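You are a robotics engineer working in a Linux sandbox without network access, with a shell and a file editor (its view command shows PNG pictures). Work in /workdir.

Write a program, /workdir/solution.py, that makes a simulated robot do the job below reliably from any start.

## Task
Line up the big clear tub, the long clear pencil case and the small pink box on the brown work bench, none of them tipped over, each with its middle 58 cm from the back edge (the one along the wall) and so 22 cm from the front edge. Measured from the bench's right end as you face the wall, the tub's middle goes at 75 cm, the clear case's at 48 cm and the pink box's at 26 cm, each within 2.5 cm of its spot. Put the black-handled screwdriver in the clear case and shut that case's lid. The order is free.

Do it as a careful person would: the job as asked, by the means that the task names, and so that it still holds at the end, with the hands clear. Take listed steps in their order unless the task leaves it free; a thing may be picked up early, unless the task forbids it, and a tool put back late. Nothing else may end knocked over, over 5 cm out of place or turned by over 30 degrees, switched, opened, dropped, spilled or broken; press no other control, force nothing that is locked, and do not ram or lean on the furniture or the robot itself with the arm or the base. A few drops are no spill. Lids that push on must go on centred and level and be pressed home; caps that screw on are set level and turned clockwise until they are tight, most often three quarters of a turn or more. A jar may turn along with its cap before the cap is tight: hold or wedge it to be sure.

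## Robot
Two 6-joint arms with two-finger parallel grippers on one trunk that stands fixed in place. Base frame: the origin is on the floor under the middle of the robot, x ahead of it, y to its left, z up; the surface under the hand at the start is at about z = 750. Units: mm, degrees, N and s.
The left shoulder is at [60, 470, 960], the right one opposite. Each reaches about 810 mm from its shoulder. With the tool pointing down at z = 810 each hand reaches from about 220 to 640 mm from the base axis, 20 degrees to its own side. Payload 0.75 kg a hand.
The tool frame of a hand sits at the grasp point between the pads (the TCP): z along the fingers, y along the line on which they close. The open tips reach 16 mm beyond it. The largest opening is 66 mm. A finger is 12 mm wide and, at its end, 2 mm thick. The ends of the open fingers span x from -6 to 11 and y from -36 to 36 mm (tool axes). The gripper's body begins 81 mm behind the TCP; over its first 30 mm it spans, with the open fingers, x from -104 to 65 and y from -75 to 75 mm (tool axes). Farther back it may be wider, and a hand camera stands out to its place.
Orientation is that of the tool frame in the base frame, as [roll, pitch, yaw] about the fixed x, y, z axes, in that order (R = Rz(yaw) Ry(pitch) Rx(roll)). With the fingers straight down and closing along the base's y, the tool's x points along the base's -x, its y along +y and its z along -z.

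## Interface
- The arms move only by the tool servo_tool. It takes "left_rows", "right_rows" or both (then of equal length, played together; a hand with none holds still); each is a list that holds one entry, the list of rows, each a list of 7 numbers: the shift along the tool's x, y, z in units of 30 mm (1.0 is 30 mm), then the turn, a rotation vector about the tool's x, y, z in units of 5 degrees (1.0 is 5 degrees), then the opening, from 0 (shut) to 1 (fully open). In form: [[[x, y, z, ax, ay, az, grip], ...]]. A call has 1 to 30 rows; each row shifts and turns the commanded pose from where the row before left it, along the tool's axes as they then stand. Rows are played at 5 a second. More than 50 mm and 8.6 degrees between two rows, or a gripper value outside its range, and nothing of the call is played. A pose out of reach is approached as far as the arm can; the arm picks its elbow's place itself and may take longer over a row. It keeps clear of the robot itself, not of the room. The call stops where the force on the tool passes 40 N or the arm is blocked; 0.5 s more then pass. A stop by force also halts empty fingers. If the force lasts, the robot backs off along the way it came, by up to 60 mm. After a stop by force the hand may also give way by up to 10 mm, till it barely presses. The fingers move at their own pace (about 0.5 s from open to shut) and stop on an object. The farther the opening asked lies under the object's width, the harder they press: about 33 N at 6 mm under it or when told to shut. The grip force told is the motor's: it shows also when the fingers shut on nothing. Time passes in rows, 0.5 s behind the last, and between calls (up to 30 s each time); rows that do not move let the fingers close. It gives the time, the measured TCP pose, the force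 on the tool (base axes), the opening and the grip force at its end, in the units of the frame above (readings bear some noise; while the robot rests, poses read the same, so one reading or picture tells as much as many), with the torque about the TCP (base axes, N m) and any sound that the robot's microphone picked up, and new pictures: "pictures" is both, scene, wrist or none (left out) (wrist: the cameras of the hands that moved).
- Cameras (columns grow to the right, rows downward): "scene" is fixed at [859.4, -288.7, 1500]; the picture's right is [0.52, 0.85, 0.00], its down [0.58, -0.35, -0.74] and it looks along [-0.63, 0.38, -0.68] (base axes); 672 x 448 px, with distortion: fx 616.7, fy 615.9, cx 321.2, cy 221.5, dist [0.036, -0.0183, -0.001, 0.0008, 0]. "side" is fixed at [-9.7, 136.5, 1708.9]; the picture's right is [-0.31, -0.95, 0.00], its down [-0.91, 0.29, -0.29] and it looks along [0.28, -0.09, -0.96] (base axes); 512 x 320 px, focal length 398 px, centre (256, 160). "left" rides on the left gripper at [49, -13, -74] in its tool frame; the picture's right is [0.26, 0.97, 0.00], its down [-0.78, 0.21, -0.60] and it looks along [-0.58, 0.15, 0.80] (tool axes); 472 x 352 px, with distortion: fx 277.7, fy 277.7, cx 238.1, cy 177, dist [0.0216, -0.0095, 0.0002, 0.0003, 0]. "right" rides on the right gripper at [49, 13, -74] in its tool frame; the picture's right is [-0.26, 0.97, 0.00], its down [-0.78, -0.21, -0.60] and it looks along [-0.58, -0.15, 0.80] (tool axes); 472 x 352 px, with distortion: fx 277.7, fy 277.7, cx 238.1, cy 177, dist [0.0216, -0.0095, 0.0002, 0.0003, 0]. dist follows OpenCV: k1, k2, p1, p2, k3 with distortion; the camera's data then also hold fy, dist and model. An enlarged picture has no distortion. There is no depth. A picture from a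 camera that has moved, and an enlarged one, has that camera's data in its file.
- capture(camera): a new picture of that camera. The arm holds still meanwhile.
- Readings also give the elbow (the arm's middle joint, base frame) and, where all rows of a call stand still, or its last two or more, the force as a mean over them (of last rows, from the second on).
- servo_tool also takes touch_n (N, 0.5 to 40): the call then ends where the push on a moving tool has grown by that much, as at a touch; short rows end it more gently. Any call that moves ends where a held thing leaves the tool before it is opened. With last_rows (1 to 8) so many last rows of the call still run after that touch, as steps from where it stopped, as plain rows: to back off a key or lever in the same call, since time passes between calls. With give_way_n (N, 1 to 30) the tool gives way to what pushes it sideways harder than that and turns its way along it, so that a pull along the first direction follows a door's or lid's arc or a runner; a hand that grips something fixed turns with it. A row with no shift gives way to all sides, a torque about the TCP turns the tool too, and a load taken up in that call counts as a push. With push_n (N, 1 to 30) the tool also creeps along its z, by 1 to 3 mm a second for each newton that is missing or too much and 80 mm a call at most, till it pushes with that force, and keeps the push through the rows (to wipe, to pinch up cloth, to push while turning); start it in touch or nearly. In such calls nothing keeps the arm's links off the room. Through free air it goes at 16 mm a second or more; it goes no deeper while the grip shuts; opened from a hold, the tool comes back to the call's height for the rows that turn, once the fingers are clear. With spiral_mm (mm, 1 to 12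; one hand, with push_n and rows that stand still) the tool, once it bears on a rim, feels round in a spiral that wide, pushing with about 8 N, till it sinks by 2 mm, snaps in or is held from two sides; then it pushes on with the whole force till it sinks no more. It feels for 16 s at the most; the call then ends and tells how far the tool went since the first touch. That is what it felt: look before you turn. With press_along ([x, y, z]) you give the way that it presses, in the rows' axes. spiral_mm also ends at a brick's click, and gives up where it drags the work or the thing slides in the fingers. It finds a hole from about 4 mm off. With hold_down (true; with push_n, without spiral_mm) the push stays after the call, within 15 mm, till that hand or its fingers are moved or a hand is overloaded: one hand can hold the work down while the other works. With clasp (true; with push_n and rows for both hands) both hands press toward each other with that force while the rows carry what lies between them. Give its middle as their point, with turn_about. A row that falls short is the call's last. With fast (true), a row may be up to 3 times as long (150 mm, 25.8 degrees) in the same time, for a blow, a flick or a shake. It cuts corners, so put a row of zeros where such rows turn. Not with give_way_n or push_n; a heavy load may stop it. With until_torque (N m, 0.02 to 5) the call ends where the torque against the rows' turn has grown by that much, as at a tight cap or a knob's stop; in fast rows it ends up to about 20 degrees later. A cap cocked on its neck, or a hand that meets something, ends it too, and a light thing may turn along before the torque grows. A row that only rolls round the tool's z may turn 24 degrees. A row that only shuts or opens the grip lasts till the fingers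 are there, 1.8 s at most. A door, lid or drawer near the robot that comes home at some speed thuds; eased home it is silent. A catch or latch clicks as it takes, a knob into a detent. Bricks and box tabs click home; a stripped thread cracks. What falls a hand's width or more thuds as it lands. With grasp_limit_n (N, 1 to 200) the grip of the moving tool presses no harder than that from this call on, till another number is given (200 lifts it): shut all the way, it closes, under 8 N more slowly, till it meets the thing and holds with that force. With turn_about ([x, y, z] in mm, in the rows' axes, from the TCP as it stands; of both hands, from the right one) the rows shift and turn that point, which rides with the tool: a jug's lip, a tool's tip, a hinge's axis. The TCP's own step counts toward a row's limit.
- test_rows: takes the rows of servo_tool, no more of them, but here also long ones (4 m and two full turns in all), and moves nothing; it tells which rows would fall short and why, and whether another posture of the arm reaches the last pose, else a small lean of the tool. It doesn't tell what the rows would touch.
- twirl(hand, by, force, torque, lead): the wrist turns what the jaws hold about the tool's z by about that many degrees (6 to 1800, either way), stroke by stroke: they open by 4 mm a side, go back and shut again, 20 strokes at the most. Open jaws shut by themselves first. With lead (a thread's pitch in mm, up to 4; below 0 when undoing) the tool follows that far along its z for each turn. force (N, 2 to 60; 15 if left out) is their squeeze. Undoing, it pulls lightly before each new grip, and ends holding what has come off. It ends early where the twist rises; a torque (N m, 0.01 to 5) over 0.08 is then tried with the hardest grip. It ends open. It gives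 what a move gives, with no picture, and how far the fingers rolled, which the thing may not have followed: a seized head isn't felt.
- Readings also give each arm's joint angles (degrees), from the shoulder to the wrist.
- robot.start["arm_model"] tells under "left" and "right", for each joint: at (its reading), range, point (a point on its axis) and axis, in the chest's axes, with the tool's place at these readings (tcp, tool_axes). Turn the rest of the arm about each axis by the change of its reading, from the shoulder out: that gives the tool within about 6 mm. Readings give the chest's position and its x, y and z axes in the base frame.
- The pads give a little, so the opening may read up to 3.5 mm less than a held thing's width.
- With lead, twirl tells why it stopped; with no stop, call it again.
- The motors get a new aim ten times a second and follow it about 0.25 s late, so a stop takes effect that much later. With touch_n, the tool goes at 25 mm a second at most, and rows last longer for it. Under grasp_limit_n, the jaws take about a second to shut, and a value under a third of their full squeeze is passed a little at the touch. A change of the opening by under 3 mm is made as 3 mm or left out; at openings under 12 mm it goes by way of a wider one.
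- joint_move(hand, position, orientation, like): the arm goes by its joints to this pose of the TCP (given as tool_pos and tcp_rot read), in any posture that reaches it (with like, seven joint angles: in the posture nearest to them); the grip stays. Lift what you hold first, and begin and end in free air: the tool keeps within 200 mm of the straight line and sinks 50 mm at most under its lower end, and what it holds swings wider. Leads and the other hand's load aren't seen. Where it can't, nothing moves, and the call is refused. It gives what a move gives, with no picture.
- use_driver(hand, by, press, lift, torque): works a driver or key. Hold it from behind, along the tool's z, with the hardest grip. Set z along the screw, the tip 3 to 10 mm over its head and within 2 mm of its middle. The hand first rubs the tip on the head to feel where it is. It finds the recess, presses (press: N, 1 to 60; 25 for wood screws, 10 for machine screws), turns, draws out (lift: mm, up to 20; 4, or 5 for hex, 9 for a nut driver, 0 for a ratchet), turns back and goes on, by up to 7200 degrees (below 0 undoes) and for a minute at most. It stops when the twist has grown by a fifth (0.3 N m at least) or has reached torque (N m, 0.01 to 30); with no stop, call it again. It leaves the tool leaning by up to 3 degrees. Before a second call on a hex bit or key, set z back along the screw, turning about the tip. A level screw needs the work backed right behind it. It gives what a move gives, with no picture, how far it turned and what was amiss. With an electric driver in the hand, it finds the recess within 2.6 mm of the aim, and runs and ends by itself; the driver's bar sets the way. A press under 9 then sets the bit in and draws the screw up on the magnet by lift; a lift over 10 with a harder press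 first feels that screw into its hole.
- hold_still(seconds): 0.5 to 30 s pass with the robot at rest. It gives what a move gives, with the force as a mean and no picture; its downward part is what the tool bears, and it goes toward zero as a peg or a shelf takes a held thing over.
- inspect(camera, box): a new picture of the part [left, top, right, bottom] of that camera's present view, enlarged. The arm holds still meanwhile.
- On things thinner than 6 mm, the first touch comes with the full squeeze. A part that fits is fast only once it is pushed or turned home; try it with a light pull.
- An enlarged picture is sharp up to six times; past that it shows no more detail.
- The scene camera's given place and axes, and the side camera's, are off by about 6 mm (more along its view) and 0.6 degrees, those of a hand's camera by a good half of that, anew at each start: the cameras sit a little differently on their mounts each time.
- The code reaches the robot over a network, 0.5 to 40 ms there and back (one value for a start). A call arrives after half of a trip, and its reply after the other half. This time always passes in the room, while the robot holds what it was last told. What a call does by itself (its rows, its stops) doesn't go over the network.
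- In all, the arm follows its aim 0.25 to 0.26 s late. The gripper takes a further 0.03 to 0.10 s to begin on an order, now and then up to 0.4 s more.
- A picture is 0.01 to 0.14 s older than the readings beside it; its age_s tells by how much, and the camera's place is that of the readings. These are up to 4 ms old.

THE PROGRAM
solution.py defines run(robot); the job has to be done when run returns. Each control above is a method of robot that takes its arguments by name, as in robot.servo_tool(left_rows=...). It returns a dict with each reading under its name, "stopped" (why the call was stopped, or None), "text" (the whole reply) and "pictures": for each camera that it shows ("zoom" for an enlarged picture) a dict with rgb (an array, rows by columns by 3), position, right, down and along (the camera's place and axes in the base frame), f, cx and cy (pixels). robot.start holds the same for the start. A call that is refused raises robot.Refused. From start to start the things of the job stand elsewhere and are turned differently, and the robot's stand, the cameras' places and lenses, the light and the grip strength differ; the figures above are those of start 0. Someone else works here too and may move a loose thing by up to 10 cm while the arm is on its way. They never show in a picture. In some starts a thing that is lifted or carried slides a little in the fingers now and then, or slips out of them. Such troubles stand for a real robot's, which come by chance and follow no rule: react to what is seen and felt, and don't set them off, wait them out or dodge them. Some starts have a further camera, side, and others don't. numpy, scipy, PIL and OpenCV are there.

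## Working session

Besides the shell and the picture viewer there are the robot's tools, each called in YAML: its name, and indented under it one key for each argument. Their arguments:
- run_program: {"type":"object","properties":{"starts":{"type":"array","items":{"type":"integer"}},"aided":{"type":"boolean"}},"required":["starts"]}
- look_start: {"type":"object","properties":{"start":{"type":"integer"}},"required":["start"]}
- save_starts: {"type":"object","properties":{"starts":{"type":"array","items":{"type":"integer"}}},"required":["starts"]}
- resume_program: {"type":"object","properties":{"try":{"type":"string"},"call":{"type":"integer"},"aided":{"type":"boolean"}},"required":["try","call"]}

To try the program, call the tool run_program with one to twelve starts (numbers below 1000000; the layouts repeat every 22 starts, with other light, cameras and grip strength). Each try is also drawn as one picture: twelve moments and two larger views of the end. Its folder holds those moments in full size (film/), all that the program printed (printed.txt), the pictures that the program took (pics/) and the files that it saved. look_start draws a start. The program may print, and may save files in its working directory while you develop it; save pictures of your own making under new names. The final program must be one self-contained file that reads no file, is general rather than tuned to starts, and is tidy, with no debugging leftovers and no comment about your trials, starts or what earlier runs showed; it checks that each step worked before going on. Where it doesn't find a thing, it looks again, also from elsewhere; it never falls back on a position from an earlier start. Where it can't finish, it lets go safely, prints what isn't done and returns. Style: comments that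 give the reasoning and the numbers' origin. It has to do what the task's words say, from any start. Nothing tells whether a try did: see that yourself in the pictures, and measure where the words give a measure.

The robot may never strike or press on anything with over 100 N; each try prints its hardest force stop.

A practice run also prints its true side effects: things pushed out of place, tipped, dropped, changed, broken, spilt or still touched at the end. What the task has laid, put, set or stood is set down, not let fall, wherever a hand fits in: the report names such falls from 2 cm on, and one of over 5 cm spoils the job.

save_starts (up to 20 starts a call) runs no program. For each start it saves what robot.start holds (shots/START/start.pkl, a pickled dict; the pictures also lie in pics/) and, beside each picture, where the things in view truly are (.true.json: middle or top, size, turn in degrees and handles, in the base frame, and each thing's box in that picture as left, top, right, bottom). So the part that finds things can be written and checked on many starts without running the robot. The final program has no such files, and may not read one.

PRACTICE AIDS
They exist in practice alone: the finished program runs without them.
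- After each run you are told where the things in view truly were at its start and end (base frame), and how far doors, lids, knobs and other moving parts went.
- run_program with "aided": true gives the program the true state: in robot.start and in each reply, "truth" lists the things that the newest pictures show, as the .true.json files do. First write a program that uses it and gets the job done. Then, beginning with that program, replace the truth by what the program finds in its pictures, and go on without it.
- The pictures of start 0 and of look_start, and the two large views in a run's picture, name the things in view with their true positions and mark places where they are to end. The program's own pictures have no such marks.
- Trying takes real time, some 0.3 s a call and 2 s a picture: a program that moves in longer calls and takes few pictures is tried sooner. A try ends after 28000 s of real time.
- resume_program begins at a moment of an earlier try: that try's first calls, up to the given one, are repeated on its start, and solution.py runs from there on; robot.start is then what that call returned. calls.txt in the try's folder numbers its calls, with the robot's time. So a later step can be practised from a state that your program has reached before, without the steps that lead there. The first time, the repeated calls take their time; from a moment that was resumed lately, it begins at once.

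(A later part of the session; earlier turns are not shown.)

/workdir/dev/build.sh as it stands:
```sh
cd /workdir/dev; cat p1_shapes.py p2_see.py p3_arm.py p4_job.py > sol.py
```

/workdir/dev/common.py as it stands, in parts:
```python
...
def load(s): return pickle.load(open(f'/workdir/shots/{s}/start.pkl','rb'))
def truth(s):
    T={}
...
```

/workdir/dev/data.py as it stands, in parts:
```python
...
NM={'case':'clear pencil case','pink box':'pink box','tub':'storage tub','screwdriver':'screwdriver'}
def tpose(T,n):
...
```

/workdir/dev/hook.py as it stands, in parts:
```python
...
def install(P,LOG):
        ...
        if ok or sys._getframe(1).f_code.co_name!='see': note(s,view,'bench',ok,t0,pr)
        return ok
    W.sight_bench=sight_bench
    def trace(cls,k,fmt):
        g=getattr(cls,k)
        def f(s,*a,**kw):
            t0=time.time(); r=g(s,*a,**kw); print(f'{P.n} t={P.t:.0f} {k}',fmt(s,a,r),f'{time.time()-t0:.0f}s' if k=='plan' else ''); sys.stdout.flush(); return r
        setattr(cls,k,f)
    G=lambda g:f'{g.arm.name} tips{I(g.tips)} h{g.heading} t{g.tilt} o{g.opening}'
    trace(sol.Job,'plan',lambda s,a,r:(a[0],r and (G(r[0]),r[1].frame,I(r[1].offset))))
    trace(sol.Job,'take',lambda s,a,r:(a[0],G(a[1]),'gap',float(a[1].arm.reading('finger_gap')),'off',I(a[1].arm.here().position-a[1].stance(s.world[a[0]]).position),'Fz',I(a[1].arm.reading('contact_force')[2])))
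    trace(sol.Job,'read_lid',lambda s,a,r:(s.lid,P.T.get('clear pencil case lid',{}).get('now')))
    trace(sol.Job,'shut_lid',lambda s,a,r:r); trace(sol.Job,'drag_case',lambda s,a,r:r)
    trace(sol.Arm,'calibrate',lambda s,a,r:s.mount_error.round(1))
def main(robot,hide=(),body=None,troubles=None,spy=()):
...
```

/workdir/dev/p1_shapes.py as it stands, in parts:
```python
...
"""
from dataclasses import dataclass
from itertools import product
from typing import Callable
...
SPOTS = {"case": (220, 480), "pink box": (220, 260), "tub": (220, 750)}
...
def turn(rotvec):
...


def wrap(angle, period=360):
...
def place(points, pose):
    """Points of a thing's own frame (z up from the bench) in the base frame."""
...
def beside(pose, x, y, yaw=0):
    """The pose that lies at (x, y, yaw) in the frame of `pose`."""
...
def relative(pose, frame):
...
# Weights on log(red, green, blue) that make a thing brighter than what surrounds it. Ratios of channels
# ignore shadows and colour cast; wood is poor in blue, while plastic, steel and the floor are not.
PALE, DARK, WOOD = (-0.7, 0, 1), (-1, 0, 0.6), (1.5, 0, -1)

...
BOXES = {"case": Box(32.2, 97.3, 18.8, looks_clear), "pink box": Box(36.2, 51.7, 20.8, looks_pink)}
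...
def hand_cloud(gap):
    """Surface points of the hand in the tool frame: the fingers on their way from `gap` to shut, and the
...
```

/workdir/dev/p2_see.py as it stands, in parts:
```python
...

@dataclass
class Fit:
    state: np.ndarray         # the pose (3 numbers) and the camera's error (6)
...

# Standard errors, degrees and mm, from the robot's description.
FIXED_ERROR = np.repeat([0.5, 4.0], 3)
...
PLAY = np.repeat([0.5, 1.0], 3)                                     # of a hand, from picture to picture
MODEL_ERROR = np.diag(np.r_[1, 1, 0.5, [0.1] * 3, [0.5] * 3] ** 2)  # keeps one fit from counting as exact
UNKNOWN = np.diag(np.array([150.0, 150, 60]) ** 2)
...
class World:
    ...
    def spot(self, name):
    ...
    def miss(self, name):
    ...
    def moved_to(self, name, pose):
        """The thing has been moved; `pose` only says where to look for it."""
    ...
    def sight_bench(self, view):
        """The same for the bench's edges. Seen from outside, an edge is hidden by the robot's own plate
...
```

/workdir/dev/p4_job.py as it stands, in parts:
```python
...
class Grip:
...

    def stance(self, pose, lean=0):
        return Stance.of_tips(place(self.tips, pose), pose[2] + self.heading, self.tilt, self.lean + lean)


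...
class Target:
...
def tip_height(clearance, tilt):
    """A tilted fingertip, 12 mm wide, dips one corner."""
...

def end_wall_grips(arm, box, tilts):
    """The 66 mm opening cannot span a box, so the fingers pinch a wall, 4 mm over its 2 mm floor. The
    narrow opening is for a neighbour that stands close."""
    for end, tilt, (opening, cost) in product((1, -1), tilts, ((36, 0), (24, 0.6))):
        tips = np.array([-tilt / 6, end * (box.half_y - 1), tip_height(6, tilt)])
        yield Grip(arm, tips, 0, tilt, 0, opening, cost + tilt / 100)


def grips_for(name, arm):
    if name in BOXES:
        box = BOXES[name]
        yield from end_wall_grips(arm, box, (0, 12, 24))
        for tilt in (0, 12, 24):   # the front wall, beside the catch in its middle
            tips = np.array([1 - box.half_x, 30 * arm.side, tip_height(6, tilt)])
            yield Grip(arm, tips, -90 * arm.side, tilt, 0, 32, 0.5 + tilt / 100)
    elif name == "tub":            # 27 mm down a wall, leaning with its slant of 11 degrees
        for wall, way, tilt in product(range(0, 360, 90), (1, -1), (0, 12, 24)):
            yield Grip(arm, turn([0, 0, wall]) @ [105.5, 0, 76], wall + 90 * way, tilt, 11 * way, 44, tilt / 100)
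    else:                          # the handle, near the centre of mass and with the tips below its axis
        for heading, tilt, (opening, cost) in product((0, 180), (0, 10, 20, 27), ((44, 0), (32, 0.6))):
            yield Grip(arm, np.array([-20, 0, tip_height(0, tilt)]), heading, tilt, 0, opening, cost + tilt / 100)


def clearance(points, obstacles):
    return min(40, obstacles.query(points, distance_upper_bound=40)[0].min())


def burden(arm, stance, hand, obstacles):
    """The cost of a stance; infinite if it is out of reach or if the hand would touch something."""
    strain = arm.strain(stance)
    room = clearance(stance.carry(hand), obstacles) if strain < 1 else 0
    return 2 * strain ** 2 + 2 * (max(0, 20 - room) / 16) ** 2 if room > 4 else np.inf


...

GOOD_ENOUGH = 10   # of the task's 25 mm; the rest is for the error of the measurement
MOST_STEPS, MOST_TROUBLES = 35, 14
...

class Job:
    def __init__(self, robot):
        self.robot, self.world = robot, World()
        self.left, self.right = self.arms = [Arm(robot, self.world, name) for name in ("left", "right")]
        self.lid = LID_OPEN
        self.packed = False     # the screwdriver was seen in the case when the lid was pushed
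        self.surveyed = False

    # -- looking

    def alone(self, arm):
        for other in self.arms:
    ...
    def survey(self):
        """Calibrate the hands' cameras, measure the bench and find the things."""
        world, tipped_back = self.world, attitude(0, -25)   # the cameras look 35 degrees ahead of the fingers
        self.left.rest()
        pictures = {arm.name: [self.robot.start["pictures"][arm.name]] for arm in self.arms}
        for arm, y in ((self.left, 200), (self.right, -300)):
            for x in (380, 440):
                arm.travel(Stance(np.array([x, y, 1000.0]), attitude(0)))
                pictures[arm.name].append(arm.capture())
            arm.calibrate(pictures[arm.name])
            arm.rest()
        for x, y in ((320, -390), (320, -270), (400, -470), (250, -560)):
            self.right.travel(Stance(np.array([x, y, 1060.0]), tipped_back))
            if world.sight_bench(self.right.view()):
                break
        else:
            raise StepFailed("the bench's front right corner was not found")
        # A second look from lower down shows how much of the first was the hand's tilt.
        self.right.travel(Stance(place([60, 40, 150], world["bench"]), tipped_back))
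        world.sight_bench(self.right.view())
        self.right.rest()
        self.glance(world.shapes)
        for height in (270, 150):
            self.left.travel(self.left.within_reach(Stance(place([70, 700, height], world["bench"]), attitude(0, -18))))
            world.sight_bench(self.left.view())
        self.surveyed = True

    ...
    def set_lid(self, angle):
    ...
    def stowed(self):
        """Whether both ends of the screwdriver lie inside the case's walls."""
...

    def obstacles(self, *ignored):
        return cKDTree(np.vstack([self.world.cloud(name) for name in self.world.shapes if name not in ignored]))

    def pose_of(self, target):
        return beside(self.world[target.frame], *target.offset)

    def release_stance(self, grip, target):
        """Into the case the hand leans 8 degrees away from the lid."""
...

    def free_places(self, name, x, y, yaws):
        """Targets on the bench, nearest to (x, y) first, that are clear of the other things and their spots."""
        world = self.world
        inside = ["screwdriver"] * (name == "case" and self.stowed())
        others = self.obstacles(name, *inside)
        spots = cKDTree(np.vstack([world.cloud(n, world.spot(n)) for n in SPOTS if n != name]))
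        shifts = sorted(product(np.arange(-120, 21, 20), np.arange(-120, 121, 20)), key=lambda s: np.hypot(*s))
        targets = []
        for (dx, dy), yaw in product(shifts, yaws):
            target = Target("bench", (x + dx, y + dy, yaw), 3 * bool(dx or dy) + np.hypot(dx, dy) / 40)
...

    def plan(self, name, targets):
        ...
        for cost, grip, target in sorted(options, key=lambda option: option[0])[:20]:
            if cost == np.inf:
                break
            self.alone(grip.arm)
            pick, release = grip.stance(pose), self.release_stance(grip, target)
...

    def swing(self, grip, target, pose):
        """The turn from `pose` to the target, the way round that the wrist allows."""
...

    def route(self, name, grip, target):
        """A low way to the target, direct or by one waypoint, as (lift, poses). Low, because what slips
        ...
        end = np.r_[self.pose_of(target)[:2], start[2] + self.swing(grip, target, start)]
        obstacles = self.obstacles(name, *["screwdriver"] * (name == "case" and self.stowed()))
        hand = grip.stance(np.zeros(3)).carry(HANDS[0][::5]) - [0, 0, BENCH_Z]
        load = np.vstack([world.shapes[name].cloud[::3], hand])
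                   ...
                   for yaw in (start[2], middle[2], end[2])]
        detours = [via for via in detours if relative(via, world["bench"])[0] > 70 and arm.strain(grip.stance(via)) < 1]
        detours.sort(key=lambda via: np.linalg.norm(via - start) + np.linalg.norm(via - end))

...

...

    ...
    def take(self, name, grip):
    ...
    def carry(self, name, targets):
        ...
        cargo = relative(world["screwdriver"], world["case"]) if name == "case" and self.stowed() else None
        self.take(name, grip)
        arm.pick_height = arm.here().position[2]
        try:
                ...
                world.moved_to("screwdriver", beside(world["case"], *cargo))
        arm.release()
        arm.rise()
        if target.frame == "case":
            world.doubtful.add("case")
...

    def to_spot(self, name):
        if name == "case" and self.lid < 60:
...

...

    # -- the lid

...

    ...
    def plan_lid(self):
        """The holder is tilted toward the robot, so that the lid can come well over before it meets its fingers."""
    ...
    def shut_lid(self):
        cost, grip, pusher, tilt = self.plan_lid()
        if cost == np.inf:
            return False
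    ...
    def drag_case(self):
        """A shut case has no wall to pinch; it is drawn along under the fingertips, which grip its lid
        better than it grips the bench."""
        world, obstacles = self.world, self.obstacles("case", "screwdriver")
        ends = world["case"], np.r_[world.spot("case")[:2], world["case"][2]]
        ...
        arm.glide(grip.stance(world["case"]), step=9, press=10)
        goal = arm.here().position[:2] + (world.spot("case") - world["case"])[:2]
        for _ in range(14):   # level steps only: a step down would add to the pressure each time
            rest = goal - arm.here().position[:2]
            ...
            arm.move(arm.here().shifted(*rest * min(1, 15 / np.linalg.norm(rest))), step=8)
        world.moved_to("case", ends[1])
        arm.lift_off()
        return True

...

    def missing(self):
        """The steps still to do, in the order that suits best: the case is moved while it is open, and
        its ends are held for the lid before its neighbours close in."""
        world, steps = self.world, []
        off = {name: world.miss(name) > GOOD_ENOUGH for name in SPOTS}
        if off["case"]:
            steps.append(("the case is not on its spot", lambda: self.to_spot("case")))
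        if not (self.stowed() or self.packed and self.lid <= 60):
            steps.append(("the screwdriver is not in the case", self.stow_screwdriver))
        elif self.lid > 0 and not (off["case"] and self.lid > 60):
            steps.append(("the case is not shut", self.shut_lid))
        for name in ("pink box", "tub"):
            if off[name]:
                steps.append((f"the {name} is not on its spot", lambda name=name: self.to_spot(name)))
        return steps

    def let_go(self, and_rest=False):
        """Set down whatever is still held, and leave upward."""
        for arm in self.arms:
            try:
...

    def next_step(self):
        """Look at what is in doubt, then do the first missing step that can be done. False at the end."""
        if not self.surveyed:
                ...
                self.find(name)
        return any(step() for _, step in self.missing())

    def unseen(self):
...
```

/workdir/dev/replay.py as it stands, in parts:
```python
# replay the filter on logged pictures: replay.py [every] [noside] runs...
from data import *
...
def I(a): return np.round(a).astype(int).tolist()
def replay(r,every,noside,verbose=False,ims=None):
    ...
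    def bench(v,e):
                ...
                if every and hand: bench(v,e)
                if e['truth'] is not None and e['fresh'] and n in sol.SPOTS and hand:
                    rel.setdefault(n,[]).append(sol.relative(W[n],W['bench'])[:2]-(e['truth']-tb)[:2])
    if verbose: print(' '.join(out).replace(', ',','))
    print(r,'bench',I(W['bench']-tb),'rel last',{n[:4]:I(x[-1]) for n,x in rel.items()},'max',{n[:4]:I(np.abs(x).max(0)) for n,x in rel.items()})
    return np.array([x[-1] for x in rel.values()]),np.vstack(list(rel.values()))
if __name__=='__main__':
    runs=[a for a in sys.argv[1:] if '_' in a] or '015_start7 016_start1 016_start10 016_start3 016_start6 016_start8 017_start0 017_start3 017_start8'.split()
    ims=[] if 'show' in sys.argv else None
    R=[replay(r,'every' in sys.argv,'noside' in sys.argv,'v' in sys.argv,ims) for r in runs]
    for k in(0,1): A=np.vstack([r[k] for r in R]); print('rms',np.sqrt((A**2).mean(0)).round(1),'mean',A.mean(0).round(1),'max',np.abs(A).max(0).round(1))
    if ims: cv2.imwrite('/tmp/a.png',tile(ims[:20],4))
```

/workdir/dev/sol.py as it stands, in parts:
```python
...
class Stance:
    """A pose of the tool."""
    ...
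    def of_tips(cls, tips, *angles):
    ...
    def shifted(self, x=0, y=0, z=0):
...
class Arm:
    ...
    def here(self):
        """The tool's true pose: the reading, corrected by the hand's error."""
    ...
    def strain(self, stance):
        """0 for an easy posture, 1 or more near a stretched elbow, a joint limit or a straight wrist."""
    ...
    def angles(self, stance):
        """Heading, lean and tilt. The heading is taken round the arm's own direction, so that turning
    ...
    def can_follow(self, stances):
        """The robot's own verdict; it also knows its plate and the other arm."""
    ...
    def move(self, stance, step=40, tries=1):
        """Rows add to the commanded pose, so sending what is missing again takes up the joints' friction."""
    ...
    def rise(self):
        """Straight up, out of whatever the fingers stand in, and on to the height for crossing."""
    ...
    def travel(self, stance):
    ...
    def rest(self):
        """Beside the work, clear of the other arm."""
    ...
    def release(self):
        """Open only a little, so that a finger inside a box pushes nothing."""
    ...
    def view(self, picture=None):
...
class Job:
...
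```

View /tmp/a.png

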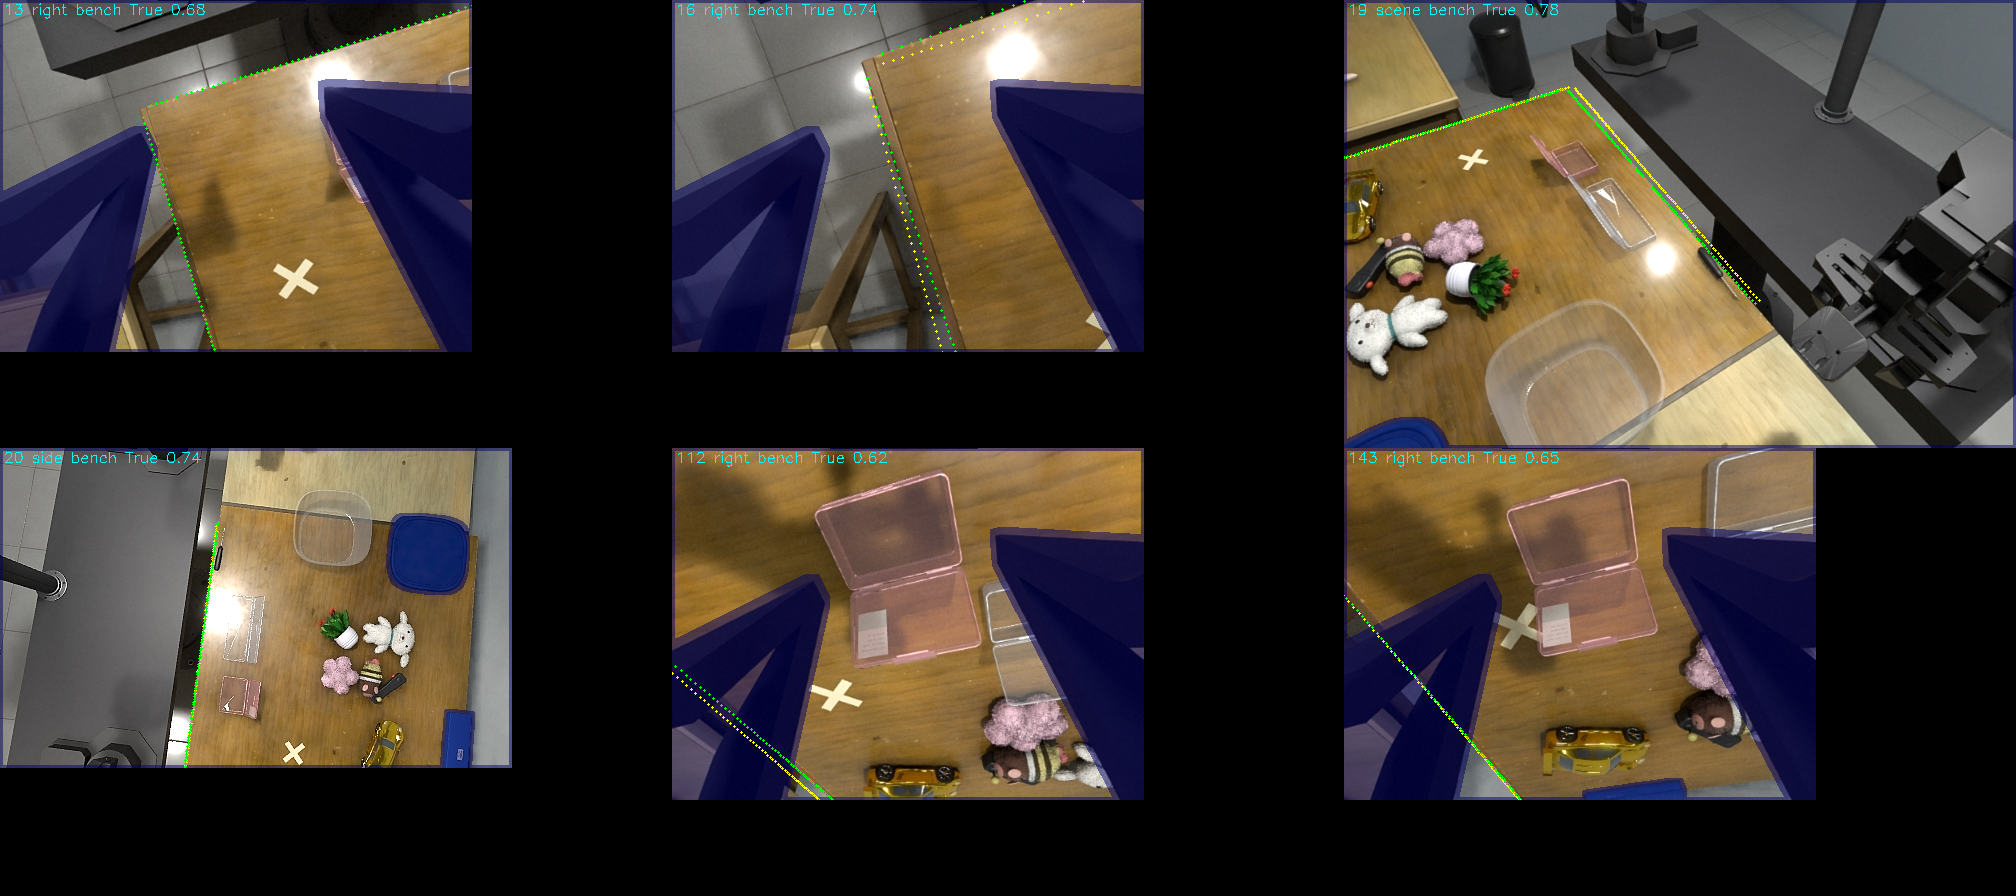

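```bash
cd /workdir/dev; python - <<'E'
s=open('replay.py').read()
s=s.replace("and n in sol.SPOTS and hand:","and n in sol.SPOTS:")
s=s.replace("""    if verbose: print(' '.join(out).replace(', ',','))
    print(""","""    if verbose: print(' '.join(out).replace(', ',','))
    if 'q' not in sys.argv: print(""")
s=s.replace("    ims=[] if","""    for a in sys.argv[1:]:
        if '=' in a: exec(a,vars(sol))
    ims=[] if""")
s=s.replace("if '_' in a] or","if '_start' in a] or").replace("017_start8'.split()","017_start8 018_start2 018_start4 018_start5 018_start9 018_start19'.split()")
s=s.replace("    for k in(0,1):","    print('bench y rel',I([r[0][:,1].mean() for r in R]),'x',I([r[0][:,0].mean() for r in R]))\n    for k in(0,):")
open('replay.py','w').write(s)
E
r(){ python replay.py every q "$@" | tr '\n' ' ' | sed 's/, /,/g'; echo " <- $*"; }
(r > /tmp/r1.txt; r 'HAND_ERROR[5]=1.5' 'PLAY[5]=.3' noside >> /tmp/r1.txt; r 'HAND_ERROR[5]=1.5' 'PLAY[5]=.3' 'PLAY[:3]=1' >> /tmp/r1.txt) & r 'HAND_ERROR[5]=1.5' 'PLAY[5]=.3'; r 'HAND_ERROR[3:]=2.5,2.5,1.5' 'PLAY[5]=.3'; r 'HAND_ERROR[:]=3,3,3,2.5,2.5,1.5' 'PLAY[:]=1,1,1,.7,.7,.3' ; wait; cat /tmp/r1.txt
```

```text
bench y rel [-1,-2,-4,0,-1,-1,-3,-1,0,1,2,0,1,9] x [2,3,3,1,3,3,0,0,2,0,4,2,1,4] rms [2.7 3.5] mean [2.1 0.1] max [ 6.3 14.5]  <- HAND_ERROR[5]=1.5 PLAY[5]=.3
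bench y rel [-1,-2,-3,0,-1,-1,-3,0,0,1,1,0,1,10] x [2,3,3,1,3,3,0,1,2,0,4,3,1,4] rms [2.9 3.5] mean [2.2 0.2] max [ 6.5 15.3]  <- HAND_ERROR[3:]=2.5,2.5,1.5 PLAY[5]=.3
bench y rel [-1,-1,-3,0,-1,-1,-2,0,-1,1,1,1,0,9] x [3,3,4,1,3,3,1,1,2,0,6,3,0,4] rms [3.1 3.2] mean [2.4 0.2] max [ 7.7 14.4]  <- HAND_ERROR[:]=3,3,3,2.5,2.5,1.5 PLAY[:]=1,1,1,.7,.7,.3
bench y rel [-1,-2,-4,0,-2,-1,-2,-1,0,1,2,0,1,9] x [2,3,3,1,3,3,0,1,2,0,4,2,1,4] rms [2.7 3.4] mean [2. 0.] max [ 6.1 14.3]  <- 
bench y rel [0,-1,-6,0,-2,-3,-3,-1,-1,0,1,1,2,10] x [1,2,3,2,3,1,0,1,1,0,2,3,1,5] rms [2.7 4.1] mean [ 1.7 -0.1] max [ 7.1 14.6]  <- HAND_ERROR[5]=1.5 PLAY[5]=.3 noside
bench y rel [0,-2,-3,0,-2,-1,-2,-1,-1,1,2,0,1,9] x [2,3,3,1,3,2,0,0,2,0,4,2,1,4] rms [2.7 3.3] mean [2.1 0.1] max [ 6.3 14. ]  <- HAND_ERROR[5]=1.5 PLAY[5]=.3 PLAY[:3]=1
```

```bash
cd /workdir; cat > solution.py <<'E'
import sys; sys.path.insert(0,'/workdir/dev')
import hook,sol,numpy as np
def probe(robot):
    j=sol.Job(robot); a=j.left; j.right.rest(); a.rest()
    for y in (60,200,330):
        for tilt,lean in ((0,0),(20,0),(0,15),(0,-15)):
            if y!=200 and (tilt or lean): continue
            o=[]
            for h in (-180,-135,-90,-45,0,45,90):
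                ok=lambda x:a.can_follow([s.shifted(z=110),s]) if (s:=sol.Stance.of_tips(np.array([x,y,750.]),h,tilt,lean)) else 0
                lo,hi=170,298
                if not ok(hi): o.append(None); continue
                for _ in range(5):
                    m=(lo+hi)/2
                    if ok(m): hi=m
                    else: lo=m
                o.append(int(hi))
            print(y,tilt,lean,o,flush=True)
def run(robot): hook.main(robot,body=probe)
E
```

```text
(no output)
```

run_program:
  starts: [2]

```text
start 2: the program ran to its end; ended at 11 s after 254 calls; force stops 0; side effects: none; picture: runs/019_start2/film.png
truly, at the start (base frame, mm): clear pencil case middle [282.0, -27.0, 760.0], turned -90.0 degrees; work bench top [580.0, 110.0, 750.0], turned -90.0 degrees; screwdriver middle [273.0, 124.0, 758.0], turned -154.0 degrees; clear pencil case top [283.0, -27.0, 752.0], turned -90.0 degrees; clear pencil case lid middle [335.0, -27.0, 799.0], turned to 115.0 degrees (shut 0.0, open 115.0); storage tub middle [516.0, 231.0, 802.0], turned -6.0 degrees; pink box middle [275.0, -272.0, 761.0], turned -90.0 degrees; pink box lid middle [334.0, -272.0, 805.0], turned to 115.0 degrees (shut 0.0, open 115.0); plush flower middle [592.0, -149.0, 768.0]; artificial plant middle [583.0, -16.0, 781.0], turned -129.0 degrees; striped plush pig middle [684.0, -151.0, 776.0]; drive stick middle [712.0, -204.0, 787.0], turned to -0.0 degrees (shut 0.0, open 25.0); remote control middle [740.0, -171.0, 761.0], turned -136.0 degrees; radio car middle [739.0, -347.0, 777.0], turned 72.0 degrees; front wheels middle [756.0, -297.0, 765.0], turned to 0.0 degrees (shut 0.0, open 360.0)
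truly, at the end (base frame, mm): clear pencil case middle [282.0, -27.0, 760.0], turned -90.0 degrees; work bench top [580.0, 110.0, 750.0], turned -90.0 degrees; screwdriver middle [273.0, 124.0, 758.0], turned -154.0 degrees; clear pencil case top [283.0, -27.0, 752.0], turned -90.0 degrees; clear pencil case lid middle [335.0, -27.0, 799.0], turned to 115.0 degrees (shut 0.0, open 115.0); storage tub middle [516.0, 231.0, 802.0], turned -6.0 degrees; pink box middle [275.0, -272.0, 761.0], turned -90.0 degrees; pink box lid middle [334.0, -272.0, 805.0], turned to 115.0 degrees (shut 0.0, open 115.0)
truly, parts that move: clear pencil case lid turns from 0 (shut) to 115 (open) degrees: 115 at the start, 115 to 115 on the way, 115 at the end; pink box lid turns from 0 (shut) to 115 (open) degrees: 115 at the start, 115 to 115 on the way, 115 at the end; drive stick turns from 0 (shut) to 25 (open) degrees: -0 at the start, -0 to -0 on the way, -0 at the end; front wheels turns from 0 (shut) to 360 (open) degrees: 0 at the start, 0 to 0 on the way, 0 at the end
```

```bash
cd /workdir; cat runs/019_start2/out.txt
```

```text
60 0 0 [210, 242, 238, 234, 198, 234, 238]
200 0 0 [210, 242, 238, 234, 198, 234, 238]
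200 20 0 [186, 222, 250, 258, 266, 258, 250]
200 0 15 [210, 262, 274, 254, 226, 222, 218]
200 0 -15 [210, 226, 218, 222, 198, 254, 278]
330 0 0 [210, 242, 238, 234, 198, 234, 238]
real 61 calls 254
```

```bash
cd /workdir/dev; cp p4_job.py /tmp/p4_old.py; python - <<'E'
def sub(s,a,b,n=1):
    assert s.count(a)>=1,a
    return s.replace(a,b)
def cut(s,a,b,new):
    i=s.index(a); j=s.index(b,i); return s[:i]+new+s[j:]
s=open('p1_shapes.py').read()
s=sub(s,'from dataclasses import dataclass\n','from collections import Counter\nfrom dataclasses import dataclass\n')
s=sub(s,'''# ignore shadows and colour cast; wood is poor in blue, while plastic, steel and the floor are not.
''','''# ignore shadows and colour cast; wood is poor in blue, while plastic, steel and the floor are not. WOOD
# counts brightness as well, to set the bench off from the darker stool beside it.
''')
open('p1_shapes.py','w').write(s)

s=open('p2_see.py').read()
s=cut(s,'# Standard errors','MODEL_ERROR','''# Standard errors, degrees and mm, from the robot's description; touching the bench shows that a hand's
# height is read better than the rest.
FIXED_ERROR = np.repeat([0.5, 4.0], 3)
HAND_ERROR = np.array([2.5, 2.5, 2.5, 3.5, 3.5, 1.5])
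PLAY = np.array([0.5, 0.5, 0.5, 1, 1, 0.3])                         # of a hand, from picture to picture
''')
open('p2_see.py','w').write(s)

s=open('p4_job.py').read()
s=cut(s,'    def stance(self, pose, lean=0):','@dataclass\nclass Target','''    def stance(self, pose, lean=None):
        lean = self.lean if lean is None else lean
        return Stance.of_tips(place(self.tips, pose), pose[2] + self.heading, self.tilt, lean)

    def kind(self):
        return self.arm.name, *self.tips[:2].round(), self.heading, self.tilt, self.lean


''')
s=cut(s,'def end_wall_grips','def clearance','''def grips_for(name, arm):
    """The 66 mm opening cannot span a box, so the fingers pinch a wall, 4 mm over its 2 mm floor. Tilting
    adds reach; narrow openings and leaning are for tight places."""
    if name in BOXES:
        box = BOXES[name]
        for tilt in (0, 12, 24, 36):
            height = tip_height(6, tilt)
            for end, (opening, cost) in product((1, -1), ((36, 0), (24, 0.6))):
                tips = np.array([-tilt / 6, end * (box.half_y - 1), height])
                yield Grip(arm, tips, 0, tilt, 0, opening, cost + (tilt / 50) ** 2)
            tips = np.array([1 - box.half_x, 30 * arm.side, height])   # the front wall, beside its catch
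            yield Grip(arm, tips, -90 * arm.side, tilt, 0, 32, 0.5 + (tilt / 50) ** 2)
    elif name == "tub":   # 27 mm down a wall, leaning with its slant of 11 degrees
        for wall, way, tilt in product(range(0, 360, 90), (1, -1), (0, 12, 24)):
            yield Grip(arm, turn([0, 0, wall]) @ [105.5, 0, 76], wall + 90 * way, tilt, 11 * way, 44, tilt / 100)
    else:                 # the handle, near the centre of mass and with the tips below its axis
        styles = (0, 44, 0), (0, 32, 0.6), (14, 32, 1.5), (-14, 32, 1.5)
        for heading, tilt, (lean, opening, cost) in product((0, 180), (0, 10, 20, 27), styles):
            height = tip_height(opening / 2 * np.sin(np.radians(abs(lean))), tilt)
            yield Grip(arm, np.array([-20, 0, height]), heading, tilt, lean, opening, cost + tilt / 100)


''')
s=cut(s,'def burden','    """The cost of a stance','''def gap(cloud, other):
    """The distance between two things, seen from above."""
    return cKDTree(cloud[:, :2]).query(other[::3, :2])[0].min()


def burden(arm, stance, hand, obstacles):
''')
s=cut(s,'GOOD_ENOUGH = 10','class Job','''# Of the task's 25 mm; the rest is for the error of the measurement. Dragging is less exact than carrying.
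GOOD_ENOUGH, GOOD_ENOUGH_SHUT = 9, 14
# A neighbour farther off than this cannot hinder a hand; only the tub reaches up to the gripper's body.
ELBOW_ROOM = {"tub": 100, "case": 50, "pink box": 50, "screwdriver": 35}
# Shifts from a thing's own place, nearest first; never toward the wall, where other things lie.
ASIDE = sorted(product(range(-120, 1, 20), range(-240, 241, 20)), key=lambda shift: np.hypot(*shift))
MOST_STEPS, MOST_TROUBLES = 40, 14
HANDS = {opening: hand_cloud(opening) for opening in (0, 24, 32, 36, 44)}


''')
s=sub(s,'''        self.surveyed = False

''','''        self.surveyed = False
        self.failed = Counter()     # kinds of grips that did not work
        self.no_way = Counter()     # steps for which no way was found

''')
s=cut(s,'        # A second look from lower down','        self.right.rest()\n        self.glance','''        for x, y, height in ((60, 40, 150), (40, 10, 60)):   # the lower the look, the less the hand's tilt matters
            self.right.travel(Stance(place([x, y, height], world["bench"]), tipped_back))
            world.sight_bench(self.right.view())
''')
s=cut(s,'    def obstacles(self','    def pose_of','''    def obstacles(self, name):
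        """Everything but this thing and what lies in it."""
        own = [name, "screwdriver"] if name == "case" and self.stowed() else [name]
        return cKDTree(np.vstack([self.world.cloud(other) for other in self.world.shapes if other not in own]))

''')
s=cut(s,'    def free_places','    def swing','''    def free_places(self, name, shifts, zone=None):
        """The first few targets, at these shifts from a thing's own place, that lie on the bench, are free
        and leave elbow room to `zone`. The screwdriver's place is where both hands can take it."""
        world, obstacles = self.world, self.obstacles(name)
        if name == "screwdriver":
            x, y, _ = relative(np.array([300.0, 60, 0]), world["bench"])
            x, yaws = max(x, 90), (90, -90)
        else:
            yaw = world[name][2] - world["bench"][2]
            (x, y), yaws = SPOTS[name], [yaw - wrap(yaw, world.shapes[name].period)]
        targets = []
        for (dx, dy), yaw in product(shifts, yaws):
            target = Target("bench", (x + dx, y + dy, yaw), np.hypot(dx, dy) / 40)
            cloud = world.cloud(name, self.pose_of(target))
            if (place(world.shapes[name].cloud, target.offset).min() > 35 and clearance(cloud, obstacles) > 8
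                    and (zone is None or gap(cloud, zone) > ELBOW_ROOM[name] + 12)):
                targets.append(target)
            if len(targets) == 8:
                break
        return targets

    def plan(self, name, targets):
        """The cheapest grip and target that the arm can do and that have a clear way between them."""
        pose, obstacles, options = self.world[name], self.obstacles(name), []
        for grip in (grip for arm in self.arms for grip in grips_for(name, arm)):
            pick = grip.cost + self.failed[grip.kind()]
            pick += burden(grip.arm, grip.stance(pose), HANDS[grip.opening], obstacles)
            for target in targets if pick < np.inf else []:
                cost = pick + target.cost + burden(grip.arm, self.release_stance(grip, target), HANDS[24], obstacles)
                cost += abs(self.swing(grip, target, pose)) / 150
                if name == "tub":   # pulled by its leading wall, it does not swing round in the fingers
                    wall, way = grip.stance(pose).position[:2] - pose[:2], self.pose_of(target)[:2] - pose[:2]
                    cost -= 0.7 * wall @ way / (np.linalg.norm(wall) * np.linalg.norm(way) + 1)
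                if cost < np.inf:
                    options.append((cost, grip, target))
        refused, blocked = set(), 0
        for _, grip, target in sorted(options, key=lambda option: option[0]):
            if grip.kind() in refused:
                continue
            self.alone(grip.arm)
            pick = [grip.stance(pose).shifted(z=110), grip.stance(pose)]
            if not grip.arm.can_follow(pick):
                refused.add(grip.kind())
            elif grip.arm.can_follow([*pick, self.release_stance(grip, target)]) and self.route(name, grip, target):
                return grip, target
            elif (blocked := blocked + 1) == 20:
                break
        return None

''')
s=sub(s,'''        obstacles = self.obstacles(name, *["screwdriver"] * (name == "case" and self.stowed()))
        hand = grip''','''        obstacles = self.obstacles(name)
        hand = grip''')
s=sub(s,'''        detours = [via for via in detours if relative(via, world["bench"])[0] > 70 and arm.strain(grip.stance(via)) < 1]
''','''        deepest = max(relative(pose, world["bench"])[0] for pose in (start, end, world.spot("case"))) + 10
        detours = [via for via in detours
                   if 70 < relative(via, world["bench"])[0] < deepest and arm.strain(grip.stance(via)) < 1]
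''')
s=sub(s,'''        self.take(name, grip)
        arm.pick_height''','''        self.failed[grip.kind()] += 1   # taken back below; if it fails, another grip gets its turn
        self.take(name, grip)
        arm.pick_height''')
s=sub(s,'''        arm.release()
        arm.rise()
        if target.frame''','''        self.failed[grip.kind()] -= 1
        arm.release()
        arm.rise()
        if target.frame''')
s=cut(s,'    def to_spot','    # -- the lid','''    def make_room(self, name, *also):
        """Move aside the neighbour that crowds a thing most, where it is or at the poses in `also`."""
        world = self.world
        zone = np.vstack([world.cloud(name, pose) for pose in (world[name], *also)])
        fixed = {name, "screwdriver"} if name == "case" and self.stowed() else {name}
        if self.lid < 100:
            fixed |= {"case", "screwdriver"}
        room = {other: gap(world.cloud(other), zone) / ELBOW_ROOM[other] for other in world.shapes.keys() - fixed}
        return any(self.carry(other, self.free_places(other, ASIDE, zone))
                   for other in sorted(room, key=room.get) if room[other] < 1)

    def to_spot(self, name):
        if name == "case" and self.lid < 100:
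            done = self.drag_case()
        else:
            done = self.carry(name, self.free_places(name, [(0, 0)]))
        return done or self.make_room(name, self.world.spot(name))

    def stow_screwdriver(self):
        """Along the middle of the case. If no hand can do that from where the screwdriver lies, it is first
        laid down square in front of the robot, where both can."""
        if self.lid < 100:
            return False
        inside = [Target("case", (1, y, yaw), abs(y) / 30) for y in (0, -10, 10) for yaw in (90, -90)]
        aside = self.free_places("screwdriver", ASIDE)
        square = any(np.abs(relative(self.world["screwdriver"], self.pose_of(t))).max() < 20 for t in aside)
        return (self.carry("screwdriver", inside) or not square and self.carry("screwdriver", aside)
                or self.make_room("screwdriver") or self.make_room("case"))

''')
s=sub(s,'''        if cost == np.inf:
            return False
        world, holder''','''        if cost == np.inf:
            return self.make_room("case")
        world, holder''')
s=sub(s,'''self.world, self.obstacles("case", "screwdriver")''','''self.world, self.obstacles("case")''')
s=sub(s,'''        goal = arm.here().position[:2] + (world.spot("case") - world["case"])[:2]
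''','''        way = (ends[1] - world["case"])[:2]
        goal = arm.here().position[:2] + way
''')
s=sub(s,'''        world.moved_to("case", ends[1])
''','''        world.moved_to("case", ends[1])
        arm.move(arm.here().shifted(*way * -9 / np.linalg.norm(way)))   # only slackens the joints
''')
s=cut(s,'    def missing(self):','    def let_go','''    def missing(self):
        """The steps still to do, in the order that suits best: the case is moved while it is open, and
        its ends are held for the lid before its neighbours close in."""
        world, steps = self.world, []
        if world.miss("case") > (GOOD_ENOUGH if self.lid > 60 else GOOD_ENOUGH_SHUT):
            steps.append(("the case is not on its spot", lambda: self.to_spot("case")))
        if not (self.stowed() or self.packed and self.lid <= 60):
            # It goes first if the case, on its spot, would crowd it.
            room = gap(world.cloud("screwdriver"), world.cloud("case", world.spot("case")))
            steps.insert(0 if room < ELBOW_ROOM["case"] + 15 else 1,
                         ("the screwdriver is not in the case", self.stow_screwdriver))
        if self.lid > 0:
            steps.insert(0 if self.lid < 100 else 2, ("the case is not shut", self.shut_lid))
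        for name in ("pink box", "tub"):
            if world.miss(name) > GOOD_ENOUGH:
                steps.append((f"the {name} is not on its spot", lambda name=name: self.to_spot(name)))
        return steps

''')
s=sub(s,'''        return any(step() for _, step in self.missing())
''','''        for what, step in self.missing():
            if self.no_way[what] < 2:
                if not step():   # perhaps something is not where it is thought to be
                    self.no_way[what] += 1
                    self.world.doubtful |= set(self.world.shapes)
                return True
        return False
''')
s=sub(s,'''        cost, grip, pusher, tilt = self.plan_lid()
''','''        if not (self.packed and self.lid <= 60 or self.stowed()):
            return False
        cost, grip, pusher, tilt = self.plan_lid()
''')
s=sub(s,'''"""Look at what is in doubt, then do the first missing step that can be done. False at the end."""''','''"""Look at what is in doubt, then do the first missing step. False at the end."""''')
open('p4_job.py','w').write(s)
E
sh build.sh
cat > sym.py <<'E'
# symbolic run of the planner with perfect execution and random pushes
from data import *
import time
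from multiprocessing import Pool
cv2.setNumThreads(1)
def I(a): return np.round(a).astype(int).tolist()
def can_follow(a,stances):
    for s in stances:
        if s.position[2]>830: continue
        h=np.radians(a.angles(s)[0]); back=-s.axes[0,2]
        if s.carry(sol.TIP)[0]<202+38*abs(np.sin(h))**.7-(75*back if back>0 else 170*back): return False
    return True
sol.Arm.can_follow=can_follow; sol.Arm.rest=lambda s:None
class J(sol.Job):
    def carry(s,name,targets):
        p=s.plan(name,targets)
        if p is None: return False
        g,t=p; W=s.world
        if s.push(name): return True
        cargo=sol.relative(W['screwdriver'],W['case']) if name=='case' and s.stowed() else None
        W.mean[W.slots[name]]=s.pose_of(t)+s.rng.normal(0,[2,2,1])
        if cargo is not None: W.mean[W.slots['screwdriver']]=sol.beside(W['case'],*cargo)
        s.log.append(f"{name[0]}:{g.arm.name[0]}{g.tilt}{'/%d'%g.lean if name[0]=='s' and g.lean else ''}>"+('in' if t.frame=='case' else 'spot' if tuple(t.offset[:2])==sol.SPOTS.get(name) else '%d,%d'%t.offset[:2]))
        return True
    def push(s,name):
        W=s.world
        if s.victim!=name: return False
        if s.skip: s.skip-=1; return False
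        s.victim=None; obs=s.obstacles(name); p0=W[name]
        cargo=sol.relative(W['screwdriver'],W['case']) if name=='case' and s.stowed() else None
        for _ in range(200):
            a=s.rng.uniform(0,6.28); r=s.rng.uniform(30,100); p=p0+[r*np.cos(a),r*np.sin(a),s.rng.uniform(-20,20)]
            c=W.cloud(name,p); loc=c[:,:2]-W['bench'][:2]
            if loc.min()>8 and loc[:,0].max()<max(355,(W.cloud(name)[:,0]-W['bench'][0]).max()) and sol.gap(c,obs.data)>10:
                W.mean[W.slots[name]]=p; s.log.append(f'PUSH {name[0]}{I(p)}')
                if cargo is not None: W.mean[W.slots['screwdriver']]=sol.beside(p,*cargo)
                return True
    def shut_lid(s):
        if not s.stowed(): return False
        c,g,p,t=s.plan_lid()
        if c==np.inf: return s.make_room('case')
        if not s.push('case'): s.packed=True; s.set_lid(0); s.log.append(f'lid:{p.name[0]}{t}')
        return True
    def find(s,n): s.world.doubtful.discard(n)
    def glance(s,n): pass
def one(k):
    st=k%22; T=truth(st)
    class R: start=load(st)
    j=J(R); W=j.world; j.surveyed=True; j.log=[]; j.rng=np.random.default_rng(k)
    j.victim=None if k<22 else j.rng.choice(['screwdriver']*3+['case']*2+['pink box','tub']); j.skip=int(j.victim=='case' and j.rng.random()<.4)
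    for n in NM: W.mean[W.slots[n]]=tpose(T,n)
    b=T['work bench']['top']; W.mean[W.slots['bench']]=[b[0]-400,b[1]-660,0]; t=time.time()
    for _ in range(25):
        if not j.next_step(): break
    return k,st,[w for w,_ in j.missing()],' '.join(j.log).replace(', ',','),round(time.time()-t)
if __name__=='__main__':
    ks=range(int(sys.argv[1]),int(sys.argv[2])); bad=0
    with Pool(2) as P:
        for k,st,m,log,t in P.imap(one,ks):
            bad+=bool(m)
            if m or 'v' in sys.argv or len(log.split())>10: print(k,f'L{st}',m or '',log[:230],f'{t}s',flush=True)
    print('bad',bad,'of',len(ks))
E
python sym.py 0 22 v
```

```text
multiprocessing.pool.RemoteTraceback: 
"""
Traceback (most recent call last):
  File "/workdir/dev/sym.py", line 52, in one
    b=T['work bench']['top']; W.mean[W.slots['bench']]=[b[0]-400,b[1]-660,0]; t=time.time()
      ~^^^^^^^^^^^^^^
KeyError: 'work bench'
"""

The above exception was the direct cause of the following exception:

Traceback (most recent call last):
  File "/workdir/dev/sym.py", line 59, in <module>
    for k,st,m,log,t in P.imap(one,ks):
                        ~~~~~~^^^^^^^^
KeyError: 'work bench'
```

```bash
cd /workdir/dev; grep -n -A8 'def truth' common.py; python - <<'E'
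from data import *
print([k for k in truth(0)]); print([(s,[n for n in NM if tpose(truth(s),n) is None]) for s in range(22) if any(tpose(truth(s),n) is None for n in NM)])
E
```

```text
3:def truth(s):
4-    T={}
5-    for f in sorted(glob.glob(f'/workdir/shots/{s}/pics/*.true.json')):
6-        for t in json.load(open(f))['things']:
7-            n=t['name']+('_top' if 'top' in t else '')
8-            T.setdefault(n,t)
9-    return T
10-import cv2
11-def proj(p,X):
--
53:def truthlines(T):
54-    out=[]
55-    c=T['clear pencil case']; out+=boxlines(c['centre'],62.5,193,20,T['clear pencil case lid']['now'],c['yaw']+90)
56-    c=T['pink box']; out+=boxlines(c['centre'],71,102,22,T['pink box lid']['now'],c['yaw']+90)
57-    s=T['screwdriver']; a=np.radians(s['yaw']); u=np.array([np.cos(a),np.sin(a),0]); out.append(np.linspace(s['centre']-67*u,s['centre']+67*u,10))
58-    t=T['storage tub']; a=np.linspace(0,2*np.pi,90); n=3.3; r=108.5/(np.abs(np.cos(a))**n+np.abs(np.sin(a))**n)**(1/n); y=np.radians(t['yaw'])
59-    out.append(np.c_[t['centre'][0]+r*np.cos(a+y),t['centre'][1]+r*np.sin(a+y),np.full(90,854)])
60-    b=T['work bench_top']['top']
61-    for y0 in range(0,900,100): out.append(np.linspace([b[0]-400,b[1]-660+y0,750],[b[0]-400,b[1]-560+y0,750],5))
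['clear pencil case', 'work bench_top', 'screwdriver', 'clear pencil case_top', 'clear pencil case lid', 'storage tub', 'pink box', 'pink box lid', 'plush flower', 'artificial plant', 'striped plush pig', 'drive stick']
[]
```

```bash
cd /workdir/dev; sed -i "s/T\['work bench'\]/T['work bench_top']/" sym.py; python sym.py 0 22 v; timeout 450 python sym.py 22 220
```

```text
0 L0  c:l0>spot s:l0>in lid:r18 p:r0>spot t:l0>spot 0s
1 L1  c:l12>spot s:l20>in lid:r18 p:r0>spot t:l0>spot 0s
2 L2  c:r0>spot s:l20>in lid:r18 p:r0>spot t:l0>spot 0s
3 L3  c:r0>spot s:l10/-14>in lid:r18 p:r0>spot t:l0>spot 0s
4 L4  c:r0>spot s:l20/14>in lid:r18 p:r0>spot t:l0>spot 0s
5 L5  c:r12>spot s:l27>in lid:r18 p:r0>spot t:l0>spot 0s
6 L6  c:r0>spot s:l27/-14>in lid:r18 p:r0>spot t:l0>spot 0s
7 L7  c:l0>spot s:l10>in lid:r26 p:r0>spot t:l0>spot 0s
8 L8  c:r12>spot s:l20/14>in lid:r26 p:r0>spot t:l0>spot 0s
9 L9  c:r0>spot s:l10>in lid:r18 p:r0>spot t:l0>spot 0s
10 L10  c:l12>spot s:l10>in lid:r26 p:r0>spot t:l0>spot 0s
11 L11  c:l12>spot s:r10>in lid:r18 p:r0>spot t:l0>spot 1s
12 L12  s:l20>in c:r0>spot lid:r18 p:r0>spot t:l0>spot 0s
13 L13  c:r0>spot s:l0>in lid:r18 p:r0>spot t:l0>spot 0s
14 L14  c:r0>spot s:l10>in lid:r18 p:r0>spot t:l0>spot 0s
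15 L15  c:l0>spot s:l0>in lid:r18 p:r0>spot t:l0>spot 0s
16 L16  c:r0>spot s:l10>in lid:r18 p:r0>spot t:l0>spot 0s
17 L17  s:l10>in c:l0>spot lid:r18 p:r0>spot t:l0>spot 0s
18 L18  c:r0>spot s:l20>in lid:r18 p:r0>spot t:l0>spot 0s
19 L19  c:l12>spot s:r27>in lid:r18 p:r0>spot t:l0>spot 0s
20 L20  c:r0>spot s:l10>in lid:r18 p:r0>spot t:l0>spot 0s
21 L21  c:r0>spot s:l27>in lid:r18 p:r0>spot t:l0>spot 0s
bad 0 of 22
69 L3 ['the screwdriver is not in the case', 'the case is not shut'] c:r0>spot PUSH s[211,83,-84] t:l0>220,810 p:r0>spot t:l0>spot 2s
157 L3 ['the screwdriver is not in the case', 'the case is not shut'] c:r0>spot PUSH s[221,-18,-85] p:r0>spot t:l0>spot 2s
bad 2 of 198
```

```bash
cd /workdir; cat > solution.py <<'E'
import sys; sys.path.insert(0,'/workdir/dev')
import hook
def run(robot): hook.main(robot,troubles=5,spy=('drag_case',))
E
cp solution.py dev/wrapper.py; sed -i "s/h{g.heading} t{g.tilt} o{g.opening}'/h{g.heading} t{g.tilt} l{g.lean} o{g.opening}'/" dev/hook.py
cat > dev/sum.sh <<'E'
# summary of a batch: sh dev/sum.sh 016
for d in /workdir/runs/$1_*; do echo "== $(basename $d)"; grep -v -E '^    [0-9]+ .* ok |calibrate|^[0-9]+ t=[0-9]+ take|shut_lid True|heard: thud|read_lid \(0, -?0\.|plan .*(right|left) tips.* t0 l-?[0-9]+ o[0-9]+., .bench., \[220' $d/out.txt | sed 's/ (the readings.*//; s/ t=[0-9]*//; s/[(),'"'"']//g; s/out of reach approached as far as the arm can//' | cut -c1-120 | head -${2:-24}; done
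E
```

```text
(no output)
```

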